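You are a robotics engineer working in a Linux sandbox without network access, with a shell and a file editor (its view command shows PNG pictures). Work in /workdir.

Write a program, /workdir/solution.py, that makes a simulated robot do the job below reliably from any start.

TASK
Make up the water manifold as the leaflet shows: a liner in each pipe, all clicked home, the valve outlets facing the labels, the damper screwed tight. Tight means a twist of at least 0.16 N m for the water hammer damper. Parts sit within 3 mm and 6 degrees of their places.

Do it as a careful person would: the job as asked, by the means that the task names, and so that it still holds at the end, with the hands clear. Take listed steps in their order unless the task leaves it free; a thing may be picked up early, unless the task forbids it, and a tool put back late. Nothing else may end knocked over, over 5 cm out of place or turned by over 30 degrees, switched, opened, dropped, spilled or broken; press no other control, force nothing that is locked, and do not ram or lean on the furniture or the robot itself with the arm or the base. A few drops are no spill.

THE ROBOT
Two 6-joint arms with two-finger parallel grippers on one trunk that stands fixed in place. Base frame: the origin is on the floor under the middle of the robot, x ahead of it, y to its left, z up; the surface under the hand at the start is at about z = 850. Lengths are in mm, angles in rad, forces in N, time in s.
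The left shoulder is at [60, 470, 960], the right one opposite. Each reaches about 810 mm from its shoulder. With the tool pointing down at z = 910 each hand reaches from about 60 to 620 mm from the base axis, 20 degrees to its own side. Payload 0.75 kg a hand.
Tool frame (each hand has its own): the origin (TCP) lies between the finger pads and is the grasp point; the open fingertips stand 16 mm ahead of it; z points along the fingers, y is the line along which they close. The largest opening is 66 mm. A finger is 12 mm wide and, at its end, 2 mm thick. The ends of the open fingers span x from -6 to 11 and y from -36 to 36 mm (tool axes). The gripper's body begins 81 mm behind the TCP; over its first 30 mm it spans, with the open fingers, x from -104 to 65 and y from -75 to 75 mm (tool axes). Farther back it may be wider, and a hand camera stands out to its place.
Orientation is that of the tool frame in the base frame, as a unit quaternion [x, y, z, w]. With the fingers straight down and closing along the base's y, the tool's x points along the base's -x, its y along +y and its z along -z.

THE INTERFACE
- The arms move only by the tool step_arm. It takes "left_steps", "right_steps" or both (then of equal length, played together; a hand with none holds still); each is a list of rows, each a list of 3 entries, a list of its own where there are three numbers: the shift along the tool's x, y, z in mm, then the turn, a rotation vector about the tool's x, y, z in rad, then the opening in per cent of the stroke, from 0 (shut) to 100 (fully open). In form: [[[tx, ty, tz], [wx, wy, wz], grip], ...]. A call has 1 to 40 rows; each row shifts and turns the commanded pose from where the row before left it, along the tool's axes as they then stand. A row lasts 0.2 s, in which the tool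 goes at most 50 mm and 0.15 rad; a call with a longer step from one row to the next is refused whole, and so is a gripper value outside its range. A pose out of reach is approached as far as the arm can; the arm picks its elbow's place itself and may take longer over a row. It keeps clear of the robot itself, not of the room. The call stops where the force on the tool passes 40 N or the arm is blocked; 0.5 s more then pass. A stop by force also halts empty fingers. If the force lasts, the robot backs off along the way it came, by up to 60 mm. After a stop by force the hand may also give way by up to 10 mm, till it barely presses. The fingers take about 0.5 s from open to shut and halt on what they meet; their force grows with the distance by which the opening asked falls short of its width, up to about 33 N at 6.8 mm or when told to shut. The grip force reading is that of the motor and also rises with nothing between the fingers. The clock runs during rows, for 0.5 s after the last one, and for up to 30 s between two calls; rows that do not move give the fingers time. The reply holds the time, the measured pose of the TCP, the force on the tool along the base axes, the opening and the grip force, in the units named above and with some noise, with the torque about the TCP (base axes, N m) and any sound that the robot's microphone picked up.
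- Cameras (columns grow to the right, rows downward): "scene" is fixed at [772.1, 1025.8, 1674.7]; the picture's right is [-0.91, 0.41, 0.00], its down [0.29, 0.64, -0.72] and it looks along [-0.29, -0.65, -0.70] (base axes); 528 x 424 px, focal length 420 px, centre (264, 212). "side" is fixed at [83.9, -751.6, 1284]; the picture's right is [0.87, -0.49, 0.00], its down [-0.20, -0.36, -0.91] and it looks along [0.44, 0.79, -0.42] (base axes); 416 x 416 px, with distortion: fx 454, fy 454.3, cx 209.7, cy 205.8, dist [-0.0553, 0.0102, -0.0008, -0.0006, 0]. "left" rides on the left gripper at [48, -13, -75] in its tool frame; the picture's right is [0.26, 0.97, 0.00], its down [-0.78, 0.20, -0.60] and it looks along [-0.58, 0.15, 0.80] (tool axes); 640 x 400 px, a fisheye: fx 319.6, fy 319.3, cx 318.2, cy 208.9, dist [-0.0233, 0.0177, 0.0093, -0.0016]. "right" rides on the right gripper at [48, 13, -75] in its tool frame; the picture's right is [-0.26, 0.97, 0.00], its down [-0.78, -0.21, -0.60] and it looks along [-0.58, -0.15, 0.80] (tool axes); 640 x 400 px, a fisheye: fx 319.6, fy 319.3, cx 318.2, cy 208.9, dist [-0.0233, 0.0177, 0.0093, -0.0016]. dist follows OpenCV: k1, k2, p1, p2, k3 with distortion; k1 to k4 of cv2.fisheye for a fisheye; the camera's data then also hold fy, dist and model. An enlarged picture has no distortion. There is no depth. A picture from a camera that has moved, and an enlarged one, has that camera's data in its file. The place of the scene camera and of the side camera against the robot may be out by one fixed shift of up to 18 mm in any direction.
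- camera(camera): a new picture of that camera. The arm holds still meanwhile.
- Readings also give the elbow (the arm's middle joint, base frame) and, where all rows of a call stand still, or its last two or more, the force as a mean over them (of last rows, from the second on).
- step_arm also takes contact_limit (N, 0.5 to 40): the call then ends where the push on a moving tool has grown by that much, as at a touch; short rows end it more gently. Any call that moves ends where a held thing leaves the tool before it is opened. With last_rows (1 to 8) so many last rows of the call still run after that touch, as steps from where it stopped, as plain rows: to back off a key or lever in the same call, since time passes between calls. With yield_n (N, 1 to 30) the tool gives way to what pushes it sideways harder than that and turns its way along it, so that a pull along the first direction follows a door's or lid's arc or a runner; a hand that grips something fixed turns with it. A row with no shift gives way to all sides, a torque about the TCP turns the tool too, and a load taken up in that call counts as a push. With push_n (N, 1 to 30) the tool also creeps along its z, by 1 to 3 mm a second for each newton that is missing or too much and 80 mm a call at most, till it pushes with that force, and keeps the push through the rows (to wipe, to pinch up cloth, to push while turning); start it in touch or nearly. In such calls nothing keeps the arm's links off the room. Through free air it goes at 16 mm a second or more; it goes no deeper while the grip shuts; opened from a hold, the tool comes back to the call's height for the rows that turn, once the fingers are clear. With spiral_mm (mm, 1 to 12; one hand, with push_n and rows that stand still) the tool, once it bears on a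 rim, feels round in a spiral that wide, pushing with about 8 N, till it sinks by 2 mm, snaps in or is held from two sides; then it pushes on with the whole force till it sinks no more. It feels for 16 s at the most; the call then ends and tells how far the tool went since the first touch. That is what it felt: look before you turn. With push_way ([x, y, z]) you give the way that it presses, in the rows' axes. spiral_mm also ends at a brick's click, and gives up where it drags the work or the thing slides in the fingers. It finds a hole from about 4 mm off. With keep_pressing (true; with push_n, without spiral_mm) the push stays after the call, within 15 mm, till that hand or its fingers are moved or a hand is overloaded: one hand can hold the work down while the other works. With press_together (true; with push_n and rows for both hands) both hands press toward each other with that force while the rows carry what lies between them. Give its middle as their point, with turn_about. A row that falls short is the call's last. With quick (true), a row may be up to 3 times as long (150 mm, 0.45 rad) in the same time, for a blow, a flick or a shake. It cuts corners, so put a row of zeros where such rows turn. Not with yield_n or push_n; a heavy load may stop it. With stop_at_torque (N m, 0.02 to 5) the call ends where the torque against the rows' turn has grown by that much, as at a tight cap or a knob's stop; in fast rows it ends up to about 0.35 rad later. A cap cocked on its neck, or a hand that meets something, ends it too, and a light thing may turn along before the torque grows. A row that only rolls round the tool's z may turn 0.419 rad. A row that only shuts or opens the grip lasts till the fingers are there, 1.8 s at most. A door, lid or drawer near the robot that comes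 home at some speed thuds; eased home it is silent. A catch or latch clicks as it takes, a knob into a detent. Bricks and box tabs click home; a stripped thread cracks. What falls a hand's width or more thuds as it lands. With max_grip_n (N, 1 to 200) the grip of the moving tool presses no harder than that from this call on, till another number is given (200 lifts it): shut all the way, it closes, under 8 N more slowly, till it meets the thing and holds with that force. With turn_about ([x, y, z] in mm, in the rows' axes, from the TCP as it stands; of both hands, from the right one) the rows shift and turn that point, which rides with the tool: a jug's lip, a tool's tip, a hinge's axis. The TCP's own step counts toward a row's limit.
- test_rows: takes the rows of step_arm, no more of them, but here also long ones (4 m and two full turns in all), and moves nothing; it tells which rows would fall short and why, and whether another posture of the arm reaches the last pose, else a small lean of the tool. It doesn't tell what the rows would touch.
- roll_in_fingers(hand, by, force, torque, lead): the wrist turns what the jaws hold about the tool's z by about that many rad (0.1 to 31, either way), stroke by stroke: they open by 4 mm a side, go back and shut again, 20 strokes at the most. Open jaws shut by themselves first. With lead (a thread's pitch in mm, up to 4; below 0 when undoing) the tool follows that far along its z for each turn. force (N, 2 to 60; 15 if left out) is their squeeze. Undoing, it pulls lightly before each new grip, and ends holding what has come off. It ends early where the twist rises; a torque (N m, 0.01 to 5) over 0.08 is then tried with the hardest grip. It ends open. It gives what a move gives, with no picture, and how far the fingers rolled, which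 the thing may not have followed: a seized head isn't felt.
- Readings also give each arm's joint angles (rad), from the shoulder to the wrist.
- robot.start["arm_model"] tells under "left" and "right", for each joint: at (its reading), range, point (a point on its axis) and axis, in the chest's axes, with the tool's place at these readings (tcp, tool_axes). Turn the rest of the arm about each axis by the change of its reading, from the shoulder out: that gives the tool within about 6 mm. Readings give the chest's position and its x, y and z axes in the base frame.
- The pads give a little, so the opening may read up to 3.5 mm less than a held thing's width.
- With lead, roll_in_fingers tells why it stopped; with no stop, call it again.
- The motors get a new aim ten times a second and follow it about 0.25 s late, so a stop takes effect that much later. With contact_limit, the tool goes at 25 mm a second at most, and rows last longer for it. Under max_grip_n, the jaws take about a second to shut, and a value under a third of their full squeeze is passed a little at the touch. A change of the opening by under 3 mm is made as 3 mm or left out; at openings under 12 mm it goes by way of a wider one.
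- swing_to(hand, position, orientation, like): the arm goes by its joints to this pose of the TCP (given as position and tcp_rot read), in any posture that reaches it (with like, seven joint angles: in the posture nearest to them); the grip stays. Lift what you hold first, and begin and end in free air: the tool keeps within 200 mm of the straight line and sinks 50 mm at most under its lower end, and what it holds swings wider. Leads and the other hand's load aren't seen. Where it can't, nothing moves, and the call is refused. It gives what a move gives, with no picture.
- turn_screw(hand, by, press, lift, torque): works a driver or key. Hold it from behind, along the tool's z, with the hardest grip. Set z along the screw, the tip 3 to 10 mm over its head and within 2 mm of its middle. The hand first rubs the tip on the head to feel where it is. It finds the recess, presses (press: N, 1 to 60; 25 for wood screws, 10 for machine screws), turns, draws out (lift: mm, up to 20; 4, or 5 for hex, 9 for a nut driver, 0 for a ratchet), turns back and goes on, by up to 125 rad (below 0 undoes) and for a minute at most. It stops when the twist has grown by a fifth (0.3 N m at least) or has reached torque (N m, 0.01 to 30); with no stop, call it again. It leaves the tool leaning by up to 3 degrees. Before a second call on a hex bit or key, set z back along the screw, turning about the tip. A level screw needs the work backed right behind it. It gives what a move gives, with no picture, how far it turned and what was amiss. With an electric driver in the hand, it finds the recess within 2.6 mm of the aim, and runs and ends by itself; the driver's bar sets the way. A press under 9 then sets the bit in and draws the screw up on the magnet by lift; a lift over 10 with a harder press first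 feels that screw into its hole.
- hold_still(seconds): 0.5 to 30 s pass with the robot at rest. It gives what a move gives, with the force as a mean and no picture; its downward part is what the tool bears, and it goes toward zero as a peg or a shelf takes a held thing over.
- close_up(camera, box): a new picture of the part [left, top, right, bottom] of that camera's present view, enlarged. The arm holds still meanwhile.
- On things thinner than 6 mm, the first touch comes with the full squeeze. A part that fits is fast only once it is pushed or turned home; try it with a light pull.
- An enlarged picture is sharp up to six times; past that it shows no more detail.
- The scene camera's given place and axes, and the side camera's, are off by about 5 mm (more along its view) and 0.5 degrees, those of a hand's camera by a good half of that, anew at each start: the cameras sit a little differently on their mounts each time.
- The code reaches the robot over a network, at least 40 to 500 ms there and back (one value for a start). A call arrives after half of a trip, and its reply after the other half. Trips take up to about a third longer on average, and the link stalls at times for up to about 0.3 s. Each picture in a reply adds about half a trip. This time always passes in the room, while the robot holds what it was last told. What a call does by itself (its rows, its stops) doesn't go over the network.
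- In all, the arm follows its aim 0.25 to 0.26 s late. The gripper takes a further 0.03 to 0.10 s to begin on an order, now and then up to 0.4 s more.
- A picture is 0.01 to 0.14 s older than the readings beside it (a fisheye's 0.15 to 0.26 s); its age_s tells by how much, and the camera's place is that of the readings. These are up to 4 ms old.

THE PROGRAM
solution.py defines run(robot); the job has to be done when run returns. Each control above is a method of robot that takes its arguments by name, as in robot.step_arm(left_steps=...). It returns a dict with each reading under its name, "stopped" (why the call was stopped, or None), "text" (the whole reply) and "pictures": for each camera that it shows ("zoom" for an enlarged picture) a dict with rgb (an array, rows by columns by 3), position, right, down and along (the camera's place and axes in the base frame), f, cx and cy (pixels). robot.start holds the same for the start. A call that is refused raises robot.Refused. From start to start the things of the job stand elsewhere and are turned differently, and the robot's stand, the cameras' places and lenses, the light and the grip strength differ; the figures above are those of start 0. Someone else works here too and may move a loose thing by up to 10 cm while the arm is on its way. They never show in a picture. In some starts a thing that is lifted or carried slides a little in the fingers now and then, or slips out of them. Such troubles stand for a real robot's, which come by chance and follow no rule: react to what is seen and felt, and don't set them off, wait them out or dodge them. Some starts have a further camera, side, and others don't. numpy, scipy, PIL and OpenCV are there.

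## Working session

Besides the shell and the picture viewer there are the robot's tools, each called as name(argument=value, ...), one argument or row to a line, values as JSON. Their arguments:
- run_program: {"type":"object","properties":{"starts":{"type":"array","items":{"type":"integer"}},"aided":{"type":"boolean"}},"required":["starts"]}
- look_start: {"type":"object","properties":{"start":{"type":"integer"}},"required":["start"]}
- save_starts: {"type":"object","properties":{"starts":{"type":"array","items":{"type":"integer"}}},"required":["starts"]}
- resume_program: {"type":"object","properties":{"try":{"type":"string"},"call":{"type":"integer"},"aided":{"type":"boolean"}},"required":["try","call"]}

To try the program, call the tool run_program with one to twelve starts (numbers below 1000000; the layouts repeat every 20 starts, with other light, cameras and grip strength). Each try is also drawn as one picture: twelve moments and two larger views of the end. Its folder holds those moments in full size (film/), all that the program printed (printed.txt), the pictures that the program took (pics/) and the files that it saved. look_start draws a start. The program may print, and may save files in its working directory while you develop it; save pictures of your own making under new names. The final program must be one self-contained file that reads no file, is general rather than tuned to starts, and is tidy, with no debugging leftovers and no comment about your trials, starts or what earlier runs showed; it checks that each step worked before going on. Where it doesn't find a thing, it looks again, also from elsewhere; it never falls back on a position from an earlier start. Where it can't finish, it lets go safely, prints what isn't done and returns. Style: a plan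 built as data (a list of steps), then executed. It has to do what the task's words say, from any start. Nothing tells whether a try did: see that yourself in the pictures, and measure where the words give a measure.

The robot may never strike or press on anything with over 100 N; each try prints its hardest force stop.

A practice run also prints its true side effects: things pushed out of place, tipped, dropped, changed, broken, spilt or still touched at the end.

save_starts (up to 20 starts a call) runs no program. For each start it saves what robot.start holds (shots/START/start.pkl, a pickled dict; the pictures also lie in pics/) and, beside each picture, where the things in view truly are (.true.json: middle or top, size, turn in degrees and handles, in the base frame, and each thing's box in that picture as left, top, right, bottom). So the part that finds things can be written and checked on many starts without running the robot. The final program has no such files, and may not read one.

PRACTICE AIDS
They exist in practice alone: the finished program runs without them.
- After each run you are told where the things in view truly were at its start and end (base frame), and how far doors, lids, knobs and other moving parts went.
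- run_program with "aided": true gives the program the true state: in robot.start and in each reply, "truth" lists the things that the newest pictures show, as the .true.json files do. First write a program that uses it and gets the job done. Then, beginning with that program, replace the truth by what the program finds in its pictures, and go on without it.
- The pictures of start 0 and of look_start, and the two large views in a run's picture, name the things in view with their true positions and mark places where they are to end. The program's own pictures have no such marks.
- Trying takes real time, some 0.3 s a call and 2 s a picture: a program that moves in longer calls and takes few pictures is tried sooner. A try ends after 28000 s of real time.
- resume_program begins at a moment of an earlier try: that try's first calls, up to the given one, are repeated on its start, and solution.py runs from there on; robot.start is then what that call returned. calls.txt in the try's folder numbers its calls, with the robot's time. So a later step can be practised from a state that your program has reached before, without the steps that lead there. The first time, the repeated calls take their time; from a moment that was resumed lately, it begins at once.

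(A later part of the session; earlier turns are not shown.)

View /workdir/v/m2.png

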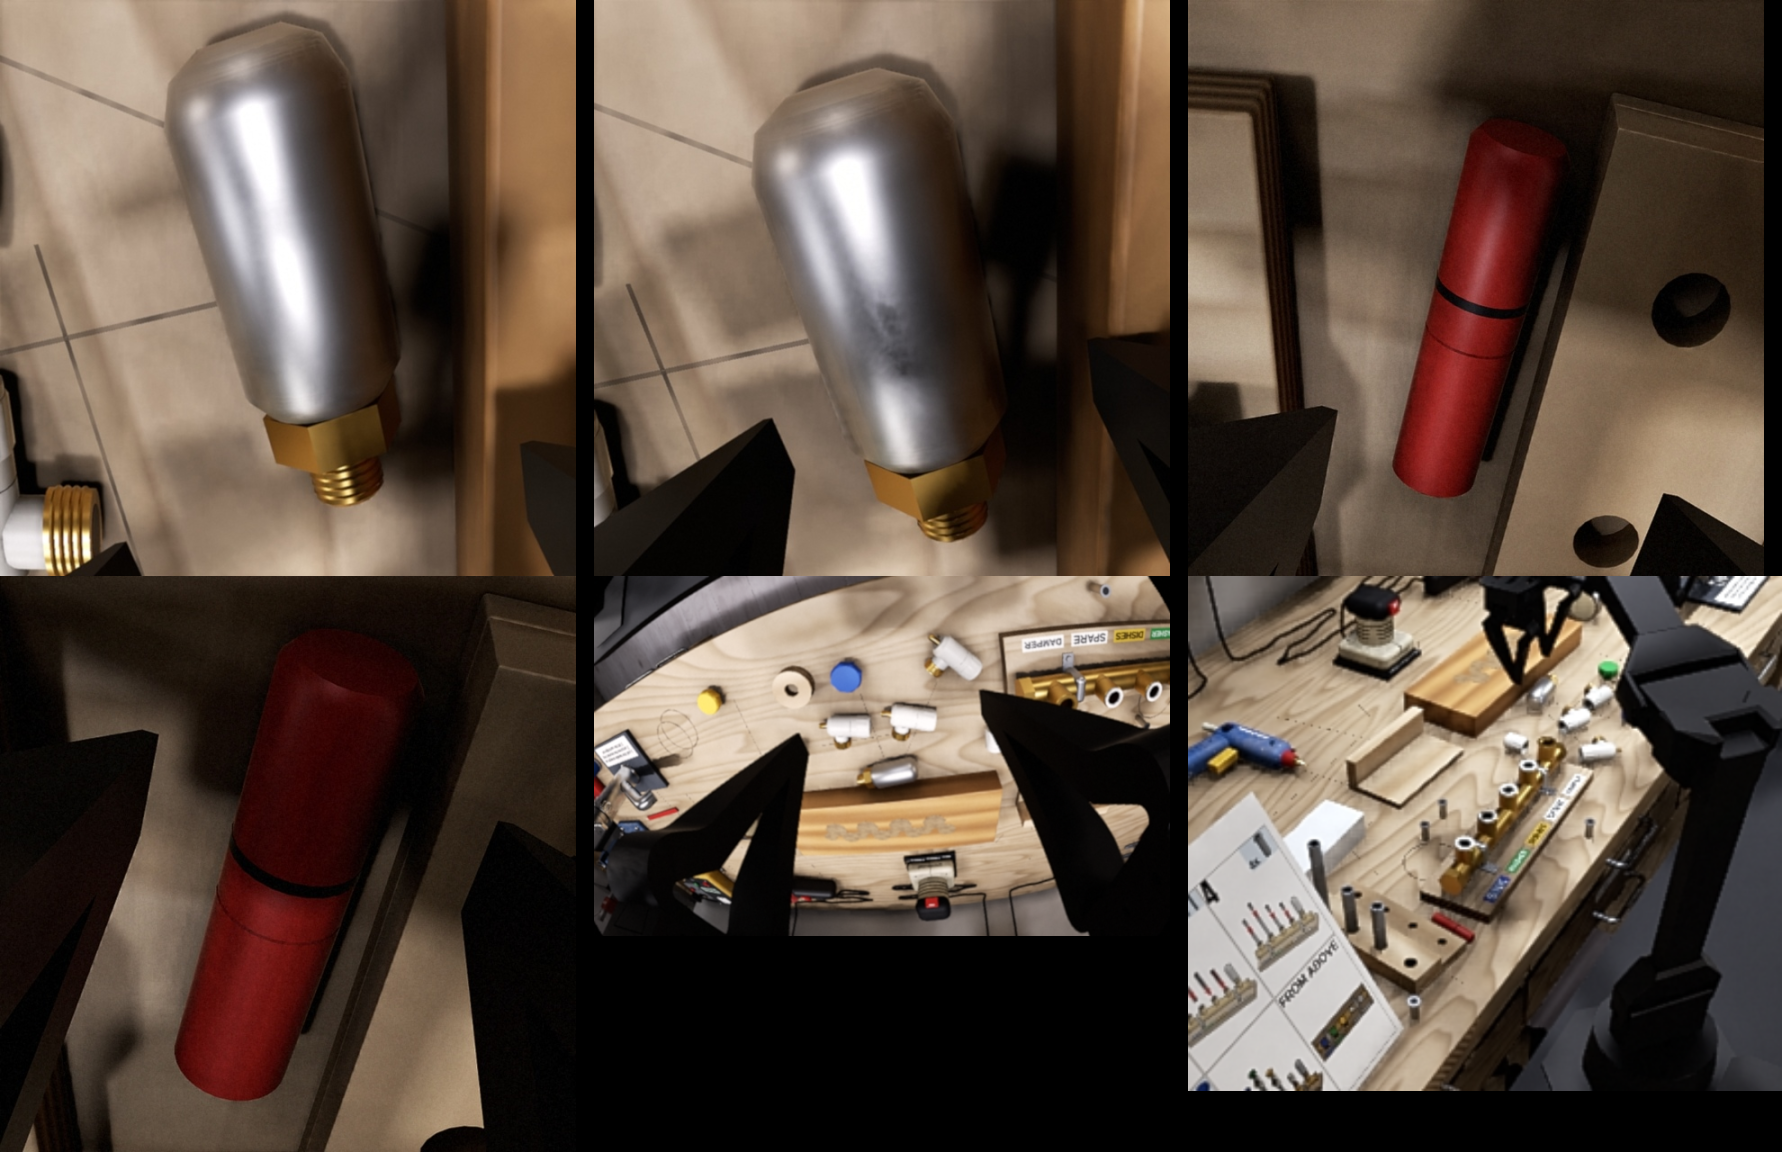

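View /workdir/v/m.png

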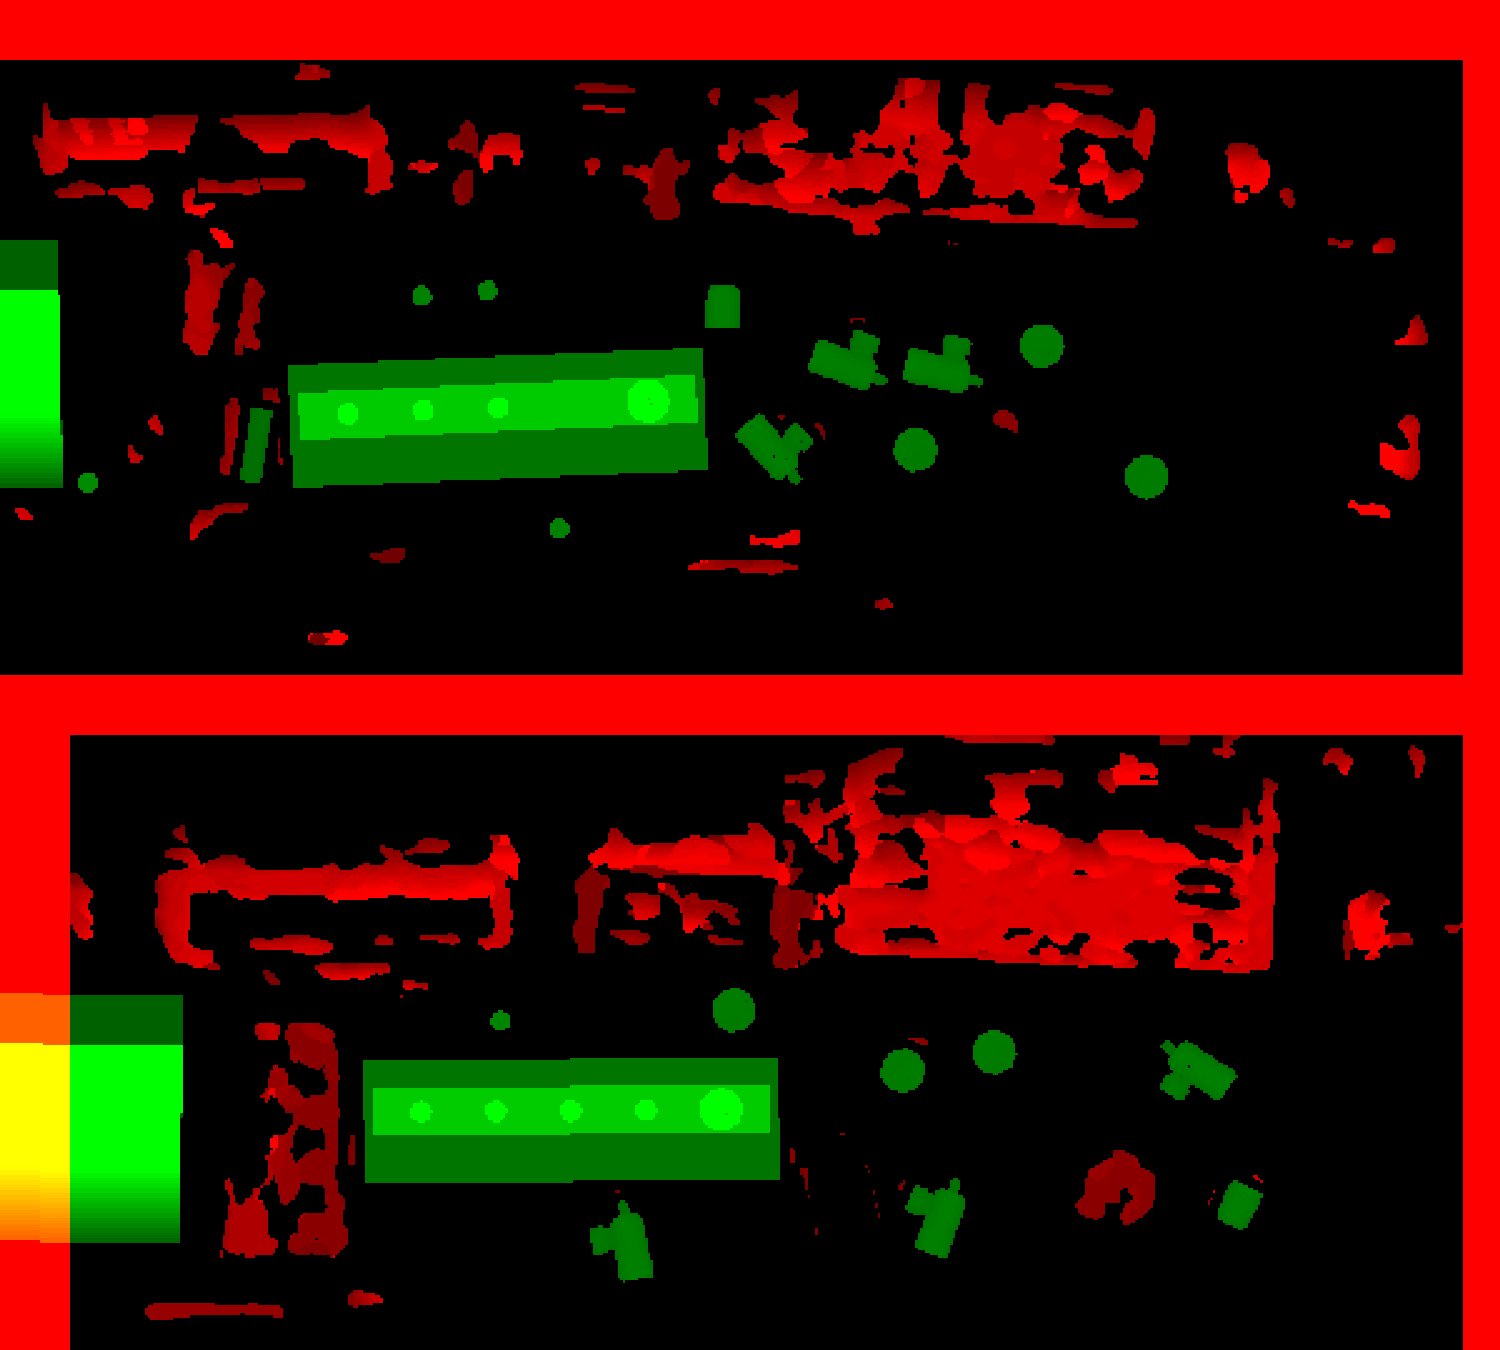

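```bash
cd /workdir; wc -l src/*.py dev/*.py; cat src/a_geometry.py src/b_view.py
```

```text
   174 src/a_geometry.py
   225 src/b_view.py
   320 src/c_shapes.py
    84 src/d_bench.py
   205 src/e_arm.py
    42 src/f_calibration.py
   293 src/g_finding.py
   144 src/h_workshop.py
   163 src/i_survey.py
   393 src/j_handling.py
   231 src/k_fitting.py
    85 src/z_plan.py
    24 dev/an1.py
    34 dev/an2.py
    41 dev/cal1.py
    14 dev/col.py
    19 dev/col2.py
    34 dev/det.py
    19 dev/det2.py
    18 dev/dprof.py
   136 dev/exp.py
    20 dev/fing.py
    30 dev/geo1.py
    42 dev/geo2.py
    20 dev/geo3.py
    10 dev/geo4.py
    41 dev/geo5.py
    11 dev/geo6.py
    28 dev/kin.py
    14 dev/leaf.py
    64 dev/lib.py
    14 dev/mont.py
    24 dev/ortho.py
    18 dev/prof.py
     9 dev/relief.py
    76 dev/sfm.py
    14 dev/show.py
    13 dev/st.py
    17 dev/t1.py
    14 dev/t_crisp.py
    20 dev/t_damp.py
    10 dev/t_ik.py
    16 dev/t_meet.py
    62 dev/x.py
  3285 total
import copy
import itertools
import math
from collections import Counter
from dataclasses import dataclass, field

import cv2
import numpy as np
from scipy.optimize import least_squares
from scipy.spatial import cKDTree
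from scipy.spatial.transform import Rotation

# ---------------------------------------------------------------- geometry

X, Y, Z = np.eye(3)
DEG = math.pi / 180
DOWN = np.diag([-1.0, 1.0, -1.0])       # tool axes with the fingers straight down


class Trouble(Exception):
    """A step did not work; the caller may look again and retry."""


class Lost(Exception):
    """Trying again would not help."""


def vec(*values):
    return np.array(values, float)


def unit(v):
    return v / np.maximum(np.linalg.norm(v, axis=-1, keepdims=True), 1e-12)


def norm(v):
    return float(np.linalg.norm(v))


def turn(rotvec):
    return cv2.Rodrigues(np.asarray(rotvec, float))[0]


def rotvec(rotation):
    return Rotation.from_matrix(rotation).as_rotvec()


def turn_onto(a, b):
    """The smallest rotation that takes direction a to direction b."""
    axis = np.cross(a, b)
    return turn(unit(axis) * math.atan2(norm(axis), a @ b))


def angle(a, b):
    return math.atan2(norm(np.cross(a, b)), a @ b)


def heading(v):
    return math.atan2(v[1], v[0])


def wrap(a):
    return (a + math.pi) % (2 * math.pi) - math.pi


def frame(rotation=None, origin=(0, 0, 0)):
    pose = np.eye(4)
    if rotation is not None:
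        pose[:3, :3] = rotation
    pose[:3, 3] = origin
    return pose


def inverse(pose):
    return frame(pose[:3, :3].T, -pose[:3, :3].T @ pose[:3, 3])


def carry(pose, points):
    return np.asarray(points, float) @ pose[:3, :3].T + pose[:3, 3]


def shifted(pose, shift):
    return frame(pose[:3, :3], pose[:3, 3] + shift)


def from_twist(twist):
    return frame(turn(twist[:3]), twist[3:])


def to_twist(pose):
    return np.r_[rotvec(pose[:3, :3]), pose[:3, 3]]


def adjoint(pose):
    """Takes a twist from the pose's own frame to the outer one."""
    rotation = pose[:3, :3]
    return np.block([[rotation, np.zeros((3, 3))], [np.cross(pose[:3, 3], rotation.T).T, rotation]])


def blend(a, b, share):
    """The pose that lies the given share of the way from a to b."""
    return a @ from_twist(to_twist(inverse(a) @ b) * share)


def circle(middle, radius, count=12):
    around = np.arange(count) * 2 * math.pi / count
    return middle + radius * np.c_[np.cos(around), np.sin(around), 0 * around]


class Chain:
    """One arm's six joints, as the robot describes them."""

    JOINTS = [0, 1, 3, 4, 5, 6]

    def __init__(self, start, side):
        model = start["arm_model"][side]
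        chest = frame(np.array(start["chest axes"]).T, start["chest position"])
        self.home = np.array(model["at"])[self.JOINTS]
        self.low, self.high = np.array(model["range"])[self.JOINTS].T
        self.points = carry(chest, np.array(model["point"])[self.JOINTS])
        self.axes = unit(np.array(model["axis"])[self.JOINTS] @ chest[:3, :3].T)
        axes = Rotation.from_matrix(chest[:3, :3] @ np.array(model["tool_axes"]).T).as_matrix()
        self.tool = frame(axes, carry(chest, model["tcp"]))

    def links(self, joints):
        """The tool's pose, and each joint's axis and a point on it."""
        rotation, shift = np.eye(3), np.zeros(3)
        axes, points = np.empty((6, 3)), np.empty((6, 3))
        for i in range(6):
            axes[i], points[i] = rotation @ self.axes[i], rotation @ self.points[i] + shift
            rotation = rotation @ turn(self.axes[i] * (joints[i] - self.home[i]))
            shift = points[i] - rotation @ self.points[i]
        return frame(rotation, shift) @ self.tool, axes, points

    def pose(self, joints):
        return self.links(joints)[0]

    def solve(self, goal, joints):
        """Joint angles near the given ones that reach the goal, or None."""
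        joints = np.array(joints, float)
        for _ in range(40):
            pose, axes, points = self.links(joints)
            error = np.r_[(goal[:3, 3] - pose[:3, 3]) / 200, rotvec(goal[:3, :3] @ pose[:3, :3].T)]
            if norm(error) < 1e-4:
                return joints
            jacobian = np.r_[np.cross(axes, pose[:3, 3] - points).T / 200, axes.T]
            step = np.linalg.solve(jacobian.T @ jacobian + 1e-4 * np.eye(6), jacobian.T @ error)
            joints = np.clip(joints + step / max(1, np.abs(step).max() / 0.4), self.low, self.high)
        return None

    def guess(self, goal):
        """Joint angles that reach the goal with the elbow up and the wrist bent downward, or None."""
        shoulder, elbow, wrist = self.points[[1, 2, 4]]
        upper, fore = norm(elbow - shoulder), norm(wrist - elbow)
        now, then = wrist - shoulder, carry(goal @ inverse(self.tool), wrist) - shoulder
        if not 120 < norm(then) < upper + fore - 0.5:
            return None

        def bend(span):
            return math.acos((span ** 2 - upper ** 2 - fore ** 2) / (2 * upper * fore))

        def lean(v):
            return math.atan2(math.hypot(*v[:2]), v[2]) - math.asin(fore * math.sin(bend(norm(v))) / norm(v))

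        joints = self.home + (wrap(heading(then) - heading(now)) * self.axes[0, 2], lean(then) - lean(now),
                              bend(norm(then)) - bend(norm(now)), 0, 0, 0)
        pose, axes, points = self.links(joints)
        onward = unit(points[4] - points[3])
        joints[3] += math.atan2(np.cross(pose[:3, 2], goal[:3, 2]) @ axes[3],
                                np.cross(pose[:3, 2], onward) @ np.cross(goal[:3, 2], onward))
        joints[4] += angle(onward, goal[:3, 2]) - angle(onward, pose[:3, 2])
        pose, axes, _ = self.links(joints)
        joints[5] += math.atan2(np.cross(pose[:3, 0], goal[:3, 0]) @ axes[5], pose[:3, 0] @ goal[:3, 0])
        return wrap(joints)


# ---------------------------------------------------------------- pictures

EDGE_HALF = 0.035       # tone step a pixel at which an edge counts by half


class View:
    """A picture with its lens and the camera's pose (x right, y down, z along)."""

    def __init__(self, picture, pose=None):
        self.rgb = picture["rgb"]
        self.focal = vec(picture["f"], picture.get("fy", picture["f"]))
        self.middle = vec(picture["cx"], picture["cy"]) - 0.5
        self.fisheye = picture["dist"] if picture.get("model") == "fisheye" else None
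        axes = np.c_[picture["right"], picture["down"], picture["along"]]
        self.told = frame(Rotation.from_matrix(axes).as_matrix(), picture["position"])
        self.pose = self.told if pose is None else pose
        self.size = vec(self.rgb.shape[1], self.rgb.shape[0])
        self.hand = None        # (tool pose, opening) of the hand that carries the camera
        self.screens = []       # things that hide what is behind them, as (shape, pose)
        self.blurred = {}

    @property
    def eye(self):
        return self.pose[:3, 3]

    def tones(self, step=1):
        """Log brightness and two log colour ratios, smoothed for reading every step pixels."""
        if step not in self.blurred:
            logs = np.log(cv2.GaussianBlur(self.rgb.astype(np.float32), (0, 0), 0.7 * step) + 25)
            red, green, blue = np.moveaxis(logs, 2, 0)
            self.blurred[step] = np.dstack([logs.mean(2), 2.5 * (red - green), 2.5 * ((red + green) / 2 - blue)])
        return self.blurred[step]

    def bend(self, theta):
        k, square = self.fisheye, theta ** 2
        return 1 + square * (k[0] + square * (k[1] + square * (k[2] + square * k[3])))

    def project(self, points):
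        local = (np.asarray(points, float) - self.eye) @ self.pose[:3, :3]
        if self.fisheye is None:
            scale = 1 / np.maximum(local[..., 2], 1e-3)
        else:
            radius = np.maximum(np.hypot(local[..., 0], local[..., 1]), 1e-9)
            theta = np.minimum(np.arctan2(radius, local[..., 2]), 1.5)
            scale = theta * self.bend(theta) / radius
        return local[..., :2] * scale[..., None] * self.focal + self.middle

    def rays(self, pixels):
        flat = (np.asarray(pixels, float) - self.middle) / self.focal
        if self.fisheye is not None:
            bent = np.maximum(np.linalg.norm(flat, axis=-1), 1e-9)
            theta = bent
            for _ in range(6):
                theta = bent / self.bend(theta)
            flat = flat * (np.tan(theta) / bent)[..., None]
        return unit(np.concatenate([flat, np.ones_like(flat[..., :1])], -1)) @ self.pose[:3, :3].T

    def on_level(self, pixels, height):
        rays = self.rays(pixels)
        return self.eye + rays * ((height - self.eye[2]) / np.minimum(rays[..., 2], -1e-3))[..., None]

    def shows(self, pixels, margin=2):
        return np.all((pixels >= margin) & (pixels <= self.size - 1 - margin), axis=-1)

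    def sees(self, points):
        """Which points are in the picture and not behind the hand's own fingers."""
        seen = self.shows(self.project(points), 3)
        if self.hand is not None:
            back = inverse(self.hand[0])
            seen &= ~behind_fingers(carry(back, self.eye), carry(back, points), self.hand[1])
        for shape, pose in self.screens:
            seen &= ~shape.hides(carry(inverse(pose), points), carry(inverse(pose), self.eye))
        return seen

    def past_fingers(self):
        """Which pixels look past the hand's own fingers."""
        pixels = np.stack(np.meshgrid(*(np.arange(2, size, 4) for size in self.size)), -1)
        back = inverse(self.hand[0])
        points = carry(back, self.eye + 200 * self.rays(pixels.reshape(-1, 2)))
        free = ~behind_fingers(carry(back, self.eye), points, self.hand[1]).reshape(pixels.shape[:2])
        return cv2.resize(cv2.erode(free.astype(np.uint8), np.ones((3, 3))), self.rgb.shape[1::-1]) > 0

    def scale_at(self, point):
        """Pixels to the millimetre at that point."""
        across = unit(np.cross(point - self.eye, self.pose[:3, 0]))
        return norm(self.project(point + across) - self.project(point))

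    def read(self, pixels, step=1):
        grid = np.asarray(pixels, np.float32).reshape(len(pixels), -1, 2)
        values = cv2.remap(self.tones(step), grid, None, cv2.INTER_LINEAR, borderMode=cv2.BORDER_REPLICATE)
        return values.reshape(np.shape(pixels)[:-1] + (3,))


def edge_strength(slope, cues):
    """How much of an edge each tone slope is; a cue's direction says what is expected, its length how surely."""
    size = np.linalg.norm(slope, axis=-1)
    sure = np.linalg.norm(cues, axis=1)[:, None]
    return np.maximum(size * (1 - sure) + np.einsum("nkc,nc->nk", slope, cues), 0)


def edge_weight(strength):
    return strength ** 2 / (strength ** 2 + EDGE_HALF ** 2) * (1 + np.minimum(strength, 0.2) / 0.2) / 2


class Outline:
    """The edges that a shape at some pose should show in one view."""

    def __init__(self, view, shape, pose):
        points, tangents, outwards, cues = shape.edges(carry(inverse(pose), view.eye))
        keep = view.sees(carry(pose, points))
        self.view, self.points, self.cues = view, points[keep], cues[keep]
        world = carry(pose, self.points)
        self.pixels = view.project(world)
        self.slopes = np.stack([view.project(world + 0.1 * axis) - self.pixels for axis in pose[:3, :3].T], 2) / 0.1
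        normals = unit(np.einsum("nij,nj->ni", self.slopes, tangents[keep]))[:, ::-1] * (-1, 1)
        facing = np.einsum("ni,nij,nj->n", normals, self.slopes, outwards[keep])
        self.normals = normals * np.where(facing < 0, -1, 1)[:, None]

    def jacobian(self, directions):
        """How the edge points move along the given picture directions under a twist of the shape."""
        gradient = np.einsum("ni,nij->nj", np.broadcast_to(directions, self.pixels.shape), self.slopes)
        return np.c_[np.cross(self.points, gradient), gradient]

    def best_shift(self, reach, step):
        """The shift in the picture, up to reach pixels, that lays the outline on most edges."""
        count = math.ceil(reach / step)
        shifts = np.mgrid[-count:count + 1, -count:count + 1].reshape(2, -1).T * float(step)
        shifts = shifts[np.linalg.norm(shifts, axis=1) <= reach + step / 2]
        some = slice(None, None, 1 + len(self.pixels) // 200)
        places, across = self.pixels[some, None] + shifts, self.normals[some, None] * step
        slope = (self.view.read(places + across, step) - self.view.read(places - across, step)) / 2
        score = edge_weight(edge_strength(slope, self.cues[some])).mean(0)
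        return shifts[np.argmax(score * (1 - 0.1 * np.linalg.norm(shifts, axis=1) / reach))]

    def edges_near(self, reach, step):
        """For each sample, the few strongest edges along its normal: offsets and weights."""
        count = math.ceil(reach / step) + 5
        offsets = np.arange(-count, count + 1.0) * step
        line = self.pixels[:, None] + self.normals[:, None] * offsets[:, None]
        along = self.normals[:, None, ::-1] * (1.5, -1.5) * step
        tones = sum(self.view.read(line + k * along, step) for k in range(-2, 3)) / 5
        slope = (tones[:, 2:] - tones[:, :-2]) / 2
        shading = np.clip(0, np.minimum(slope[:, :-6], slope[:, 6:]), np.maximum(slope[:, :-6], slope[:, 6:]))
        strength = edge_strength(slope[:, 3:-3] - shading, self.cues)
        before, here, after = strength[:, :-2], strength[:, 1:-1], strength[:, 2:]
        place = offsets[5:-5] + step * np.clip((after - before) / (2 * (2 * here - before - after) + 1e-9), -0.5, 0.5)
        weight = ((here > before) & (here >= after)) * edge_weight(here)
        best = np.argsort(-weight, axis=1)[:, :4]
        return np.take_along_axis(place, best, 1), np.take_along_axis(weight, best, 1)


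@dataclass
class Fit:
    pose: np.ndarray
    support: float = 0.0    # share of the expected edges that were found
    count: int = 0          # edge samples in view
    information: np.ndarray = field(default_factory=lambda: np.zeros((6, 6)))


def spread(turns, shifts, about=np.eye(4)):
    """Inverse covariance of a twist from its spreads (degrees, mm) about and along the axes of the given frame."""
    weights = 1 / np.r_[np.broadcast_to(turns, 3) * DEG, np.broadcast_to(shifts, 3)] ** 2
    basis = adjoint(inverse(about))
    return basis.T @ np.diag(weights) @ basis


def reading_step(pixels):
    return 2 ** int(np.clip(round(math.log2(max(pixels, 1))), 0, 4))


def fit_edges(views, shape, pose, prior, reach=0.0, slack=1.5, anchor=None):
    """Move the shape from the given pose till its edges lie on the pictures' edges.

    prior is the inverse covariance of a twist about the anchor pose, in the shape's frame. The shape is first
    sought up to reach mm sideways in the first view; after that its edges may be slack mm off.
    """
    anchor = pose if anchor is None else anchor
    scales = [view.scale_at(carry(pose, shape.middle)) for view in views]
    if reach:
        outline = Outline(views[0], shape, pose)
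        if len(outline.points) < 10:
            return Fit(pose)
        shift = outline.best_shift(reach * scales[0], reading_step(max(reach / 9, slack / 2) * scales[0]))
        jacobian = np.r_[outline.jacobian(vec(1, 0)), outline.jacobian(vec(0, 1))]
        goal = np.repeat(shift, len(outline.points))
        weight = 100 / len(goal)
        pose = pose @ from_twist(np.linalg.solve(weight * jacobian.T @ jacobian + prior, weight * jacobian.T @ goal))
    result = Fit(pose)
    for level in list(np.geomspace(slack, 0.25, math.ceil(math.log2(slack / 0.25)) + 1)) + [0.2]:
        terms = []
        for view, scale in zip(views, scales):
            outline, width = Outline(view, shape, pose), max(level * scale, 0.9)
            if len(outline.points) >= 6:
                place, weight = outline.edges_near(2.5 * width + 1, reading_step(width / 1.5))
                terms.append((outline.jacobian(outline.normals) / width, place / width, weight))
        if not terms:
            return Fit(pose)
        jacobian, place, weight = (np.concatenate(part) for part in zip(*terms))
        gone, step = to_twist(inverse(anchor) @ pose), np.zeros(6)
        for _ in range(5):
            pull = weight * np.exp(-0.5 * (place - (jacobian @ step)[:, None]) ** 2)
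            total = pull.sum(1)
            trust = total / (total + 0.15) * np.minimum(total, 1) / 2
            goal = (pull * place).sum(1) / (total + 1e-9)
            information = jacobian.T @ (jacobian * trust[:, None])
            step = np.linalg.solve(information + prior, jacobian.T @ (trust * goal) - prior @ gone)
        pose = pose @ from_twist(step)
        found = (np.minimum(2.5 * weight, 1) * np.exp(-0.5 * ((place - (jacobian @ step)[:, None]) / 1.4) ** 2)).max(1)
        result = Fit(pose, float(found.mean()), len(found), information)
    return result


def fit_part(views, shape, pose, prior, reach=0.0, slack=1.5, tries=0):
    """The best fit_edges from the pose, from any turn of a part's corners about its axis, and from further tries."""
    scatter = np.random.default_rng(0).standard_normal((tries, 6)) @ np.linalg.cholesky(np.linalg.inv(prior)).T
    best = (-1, None)
    for twist, spin in zip([np.zeros(6)] * len(shape.spins) + list(scatter), itertools.cycle(shape.spins)):
        spun = frame(turn(Z * spin))
        fit = fit_edges(views, shape, pose @ from_twist(twist) @ spun, adjoint(spun).T @ prior @ adjoint(spun),
                        reach, slack, pose @ spun)
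        gone = to_twist(inverse(pose) @ fit.pose @ inverse(spun))
        best = max(best, (fit.support - 0.004 * gone @ prior @ gone, fit), key=lambda entry: entry[0])
    return best[1]
```

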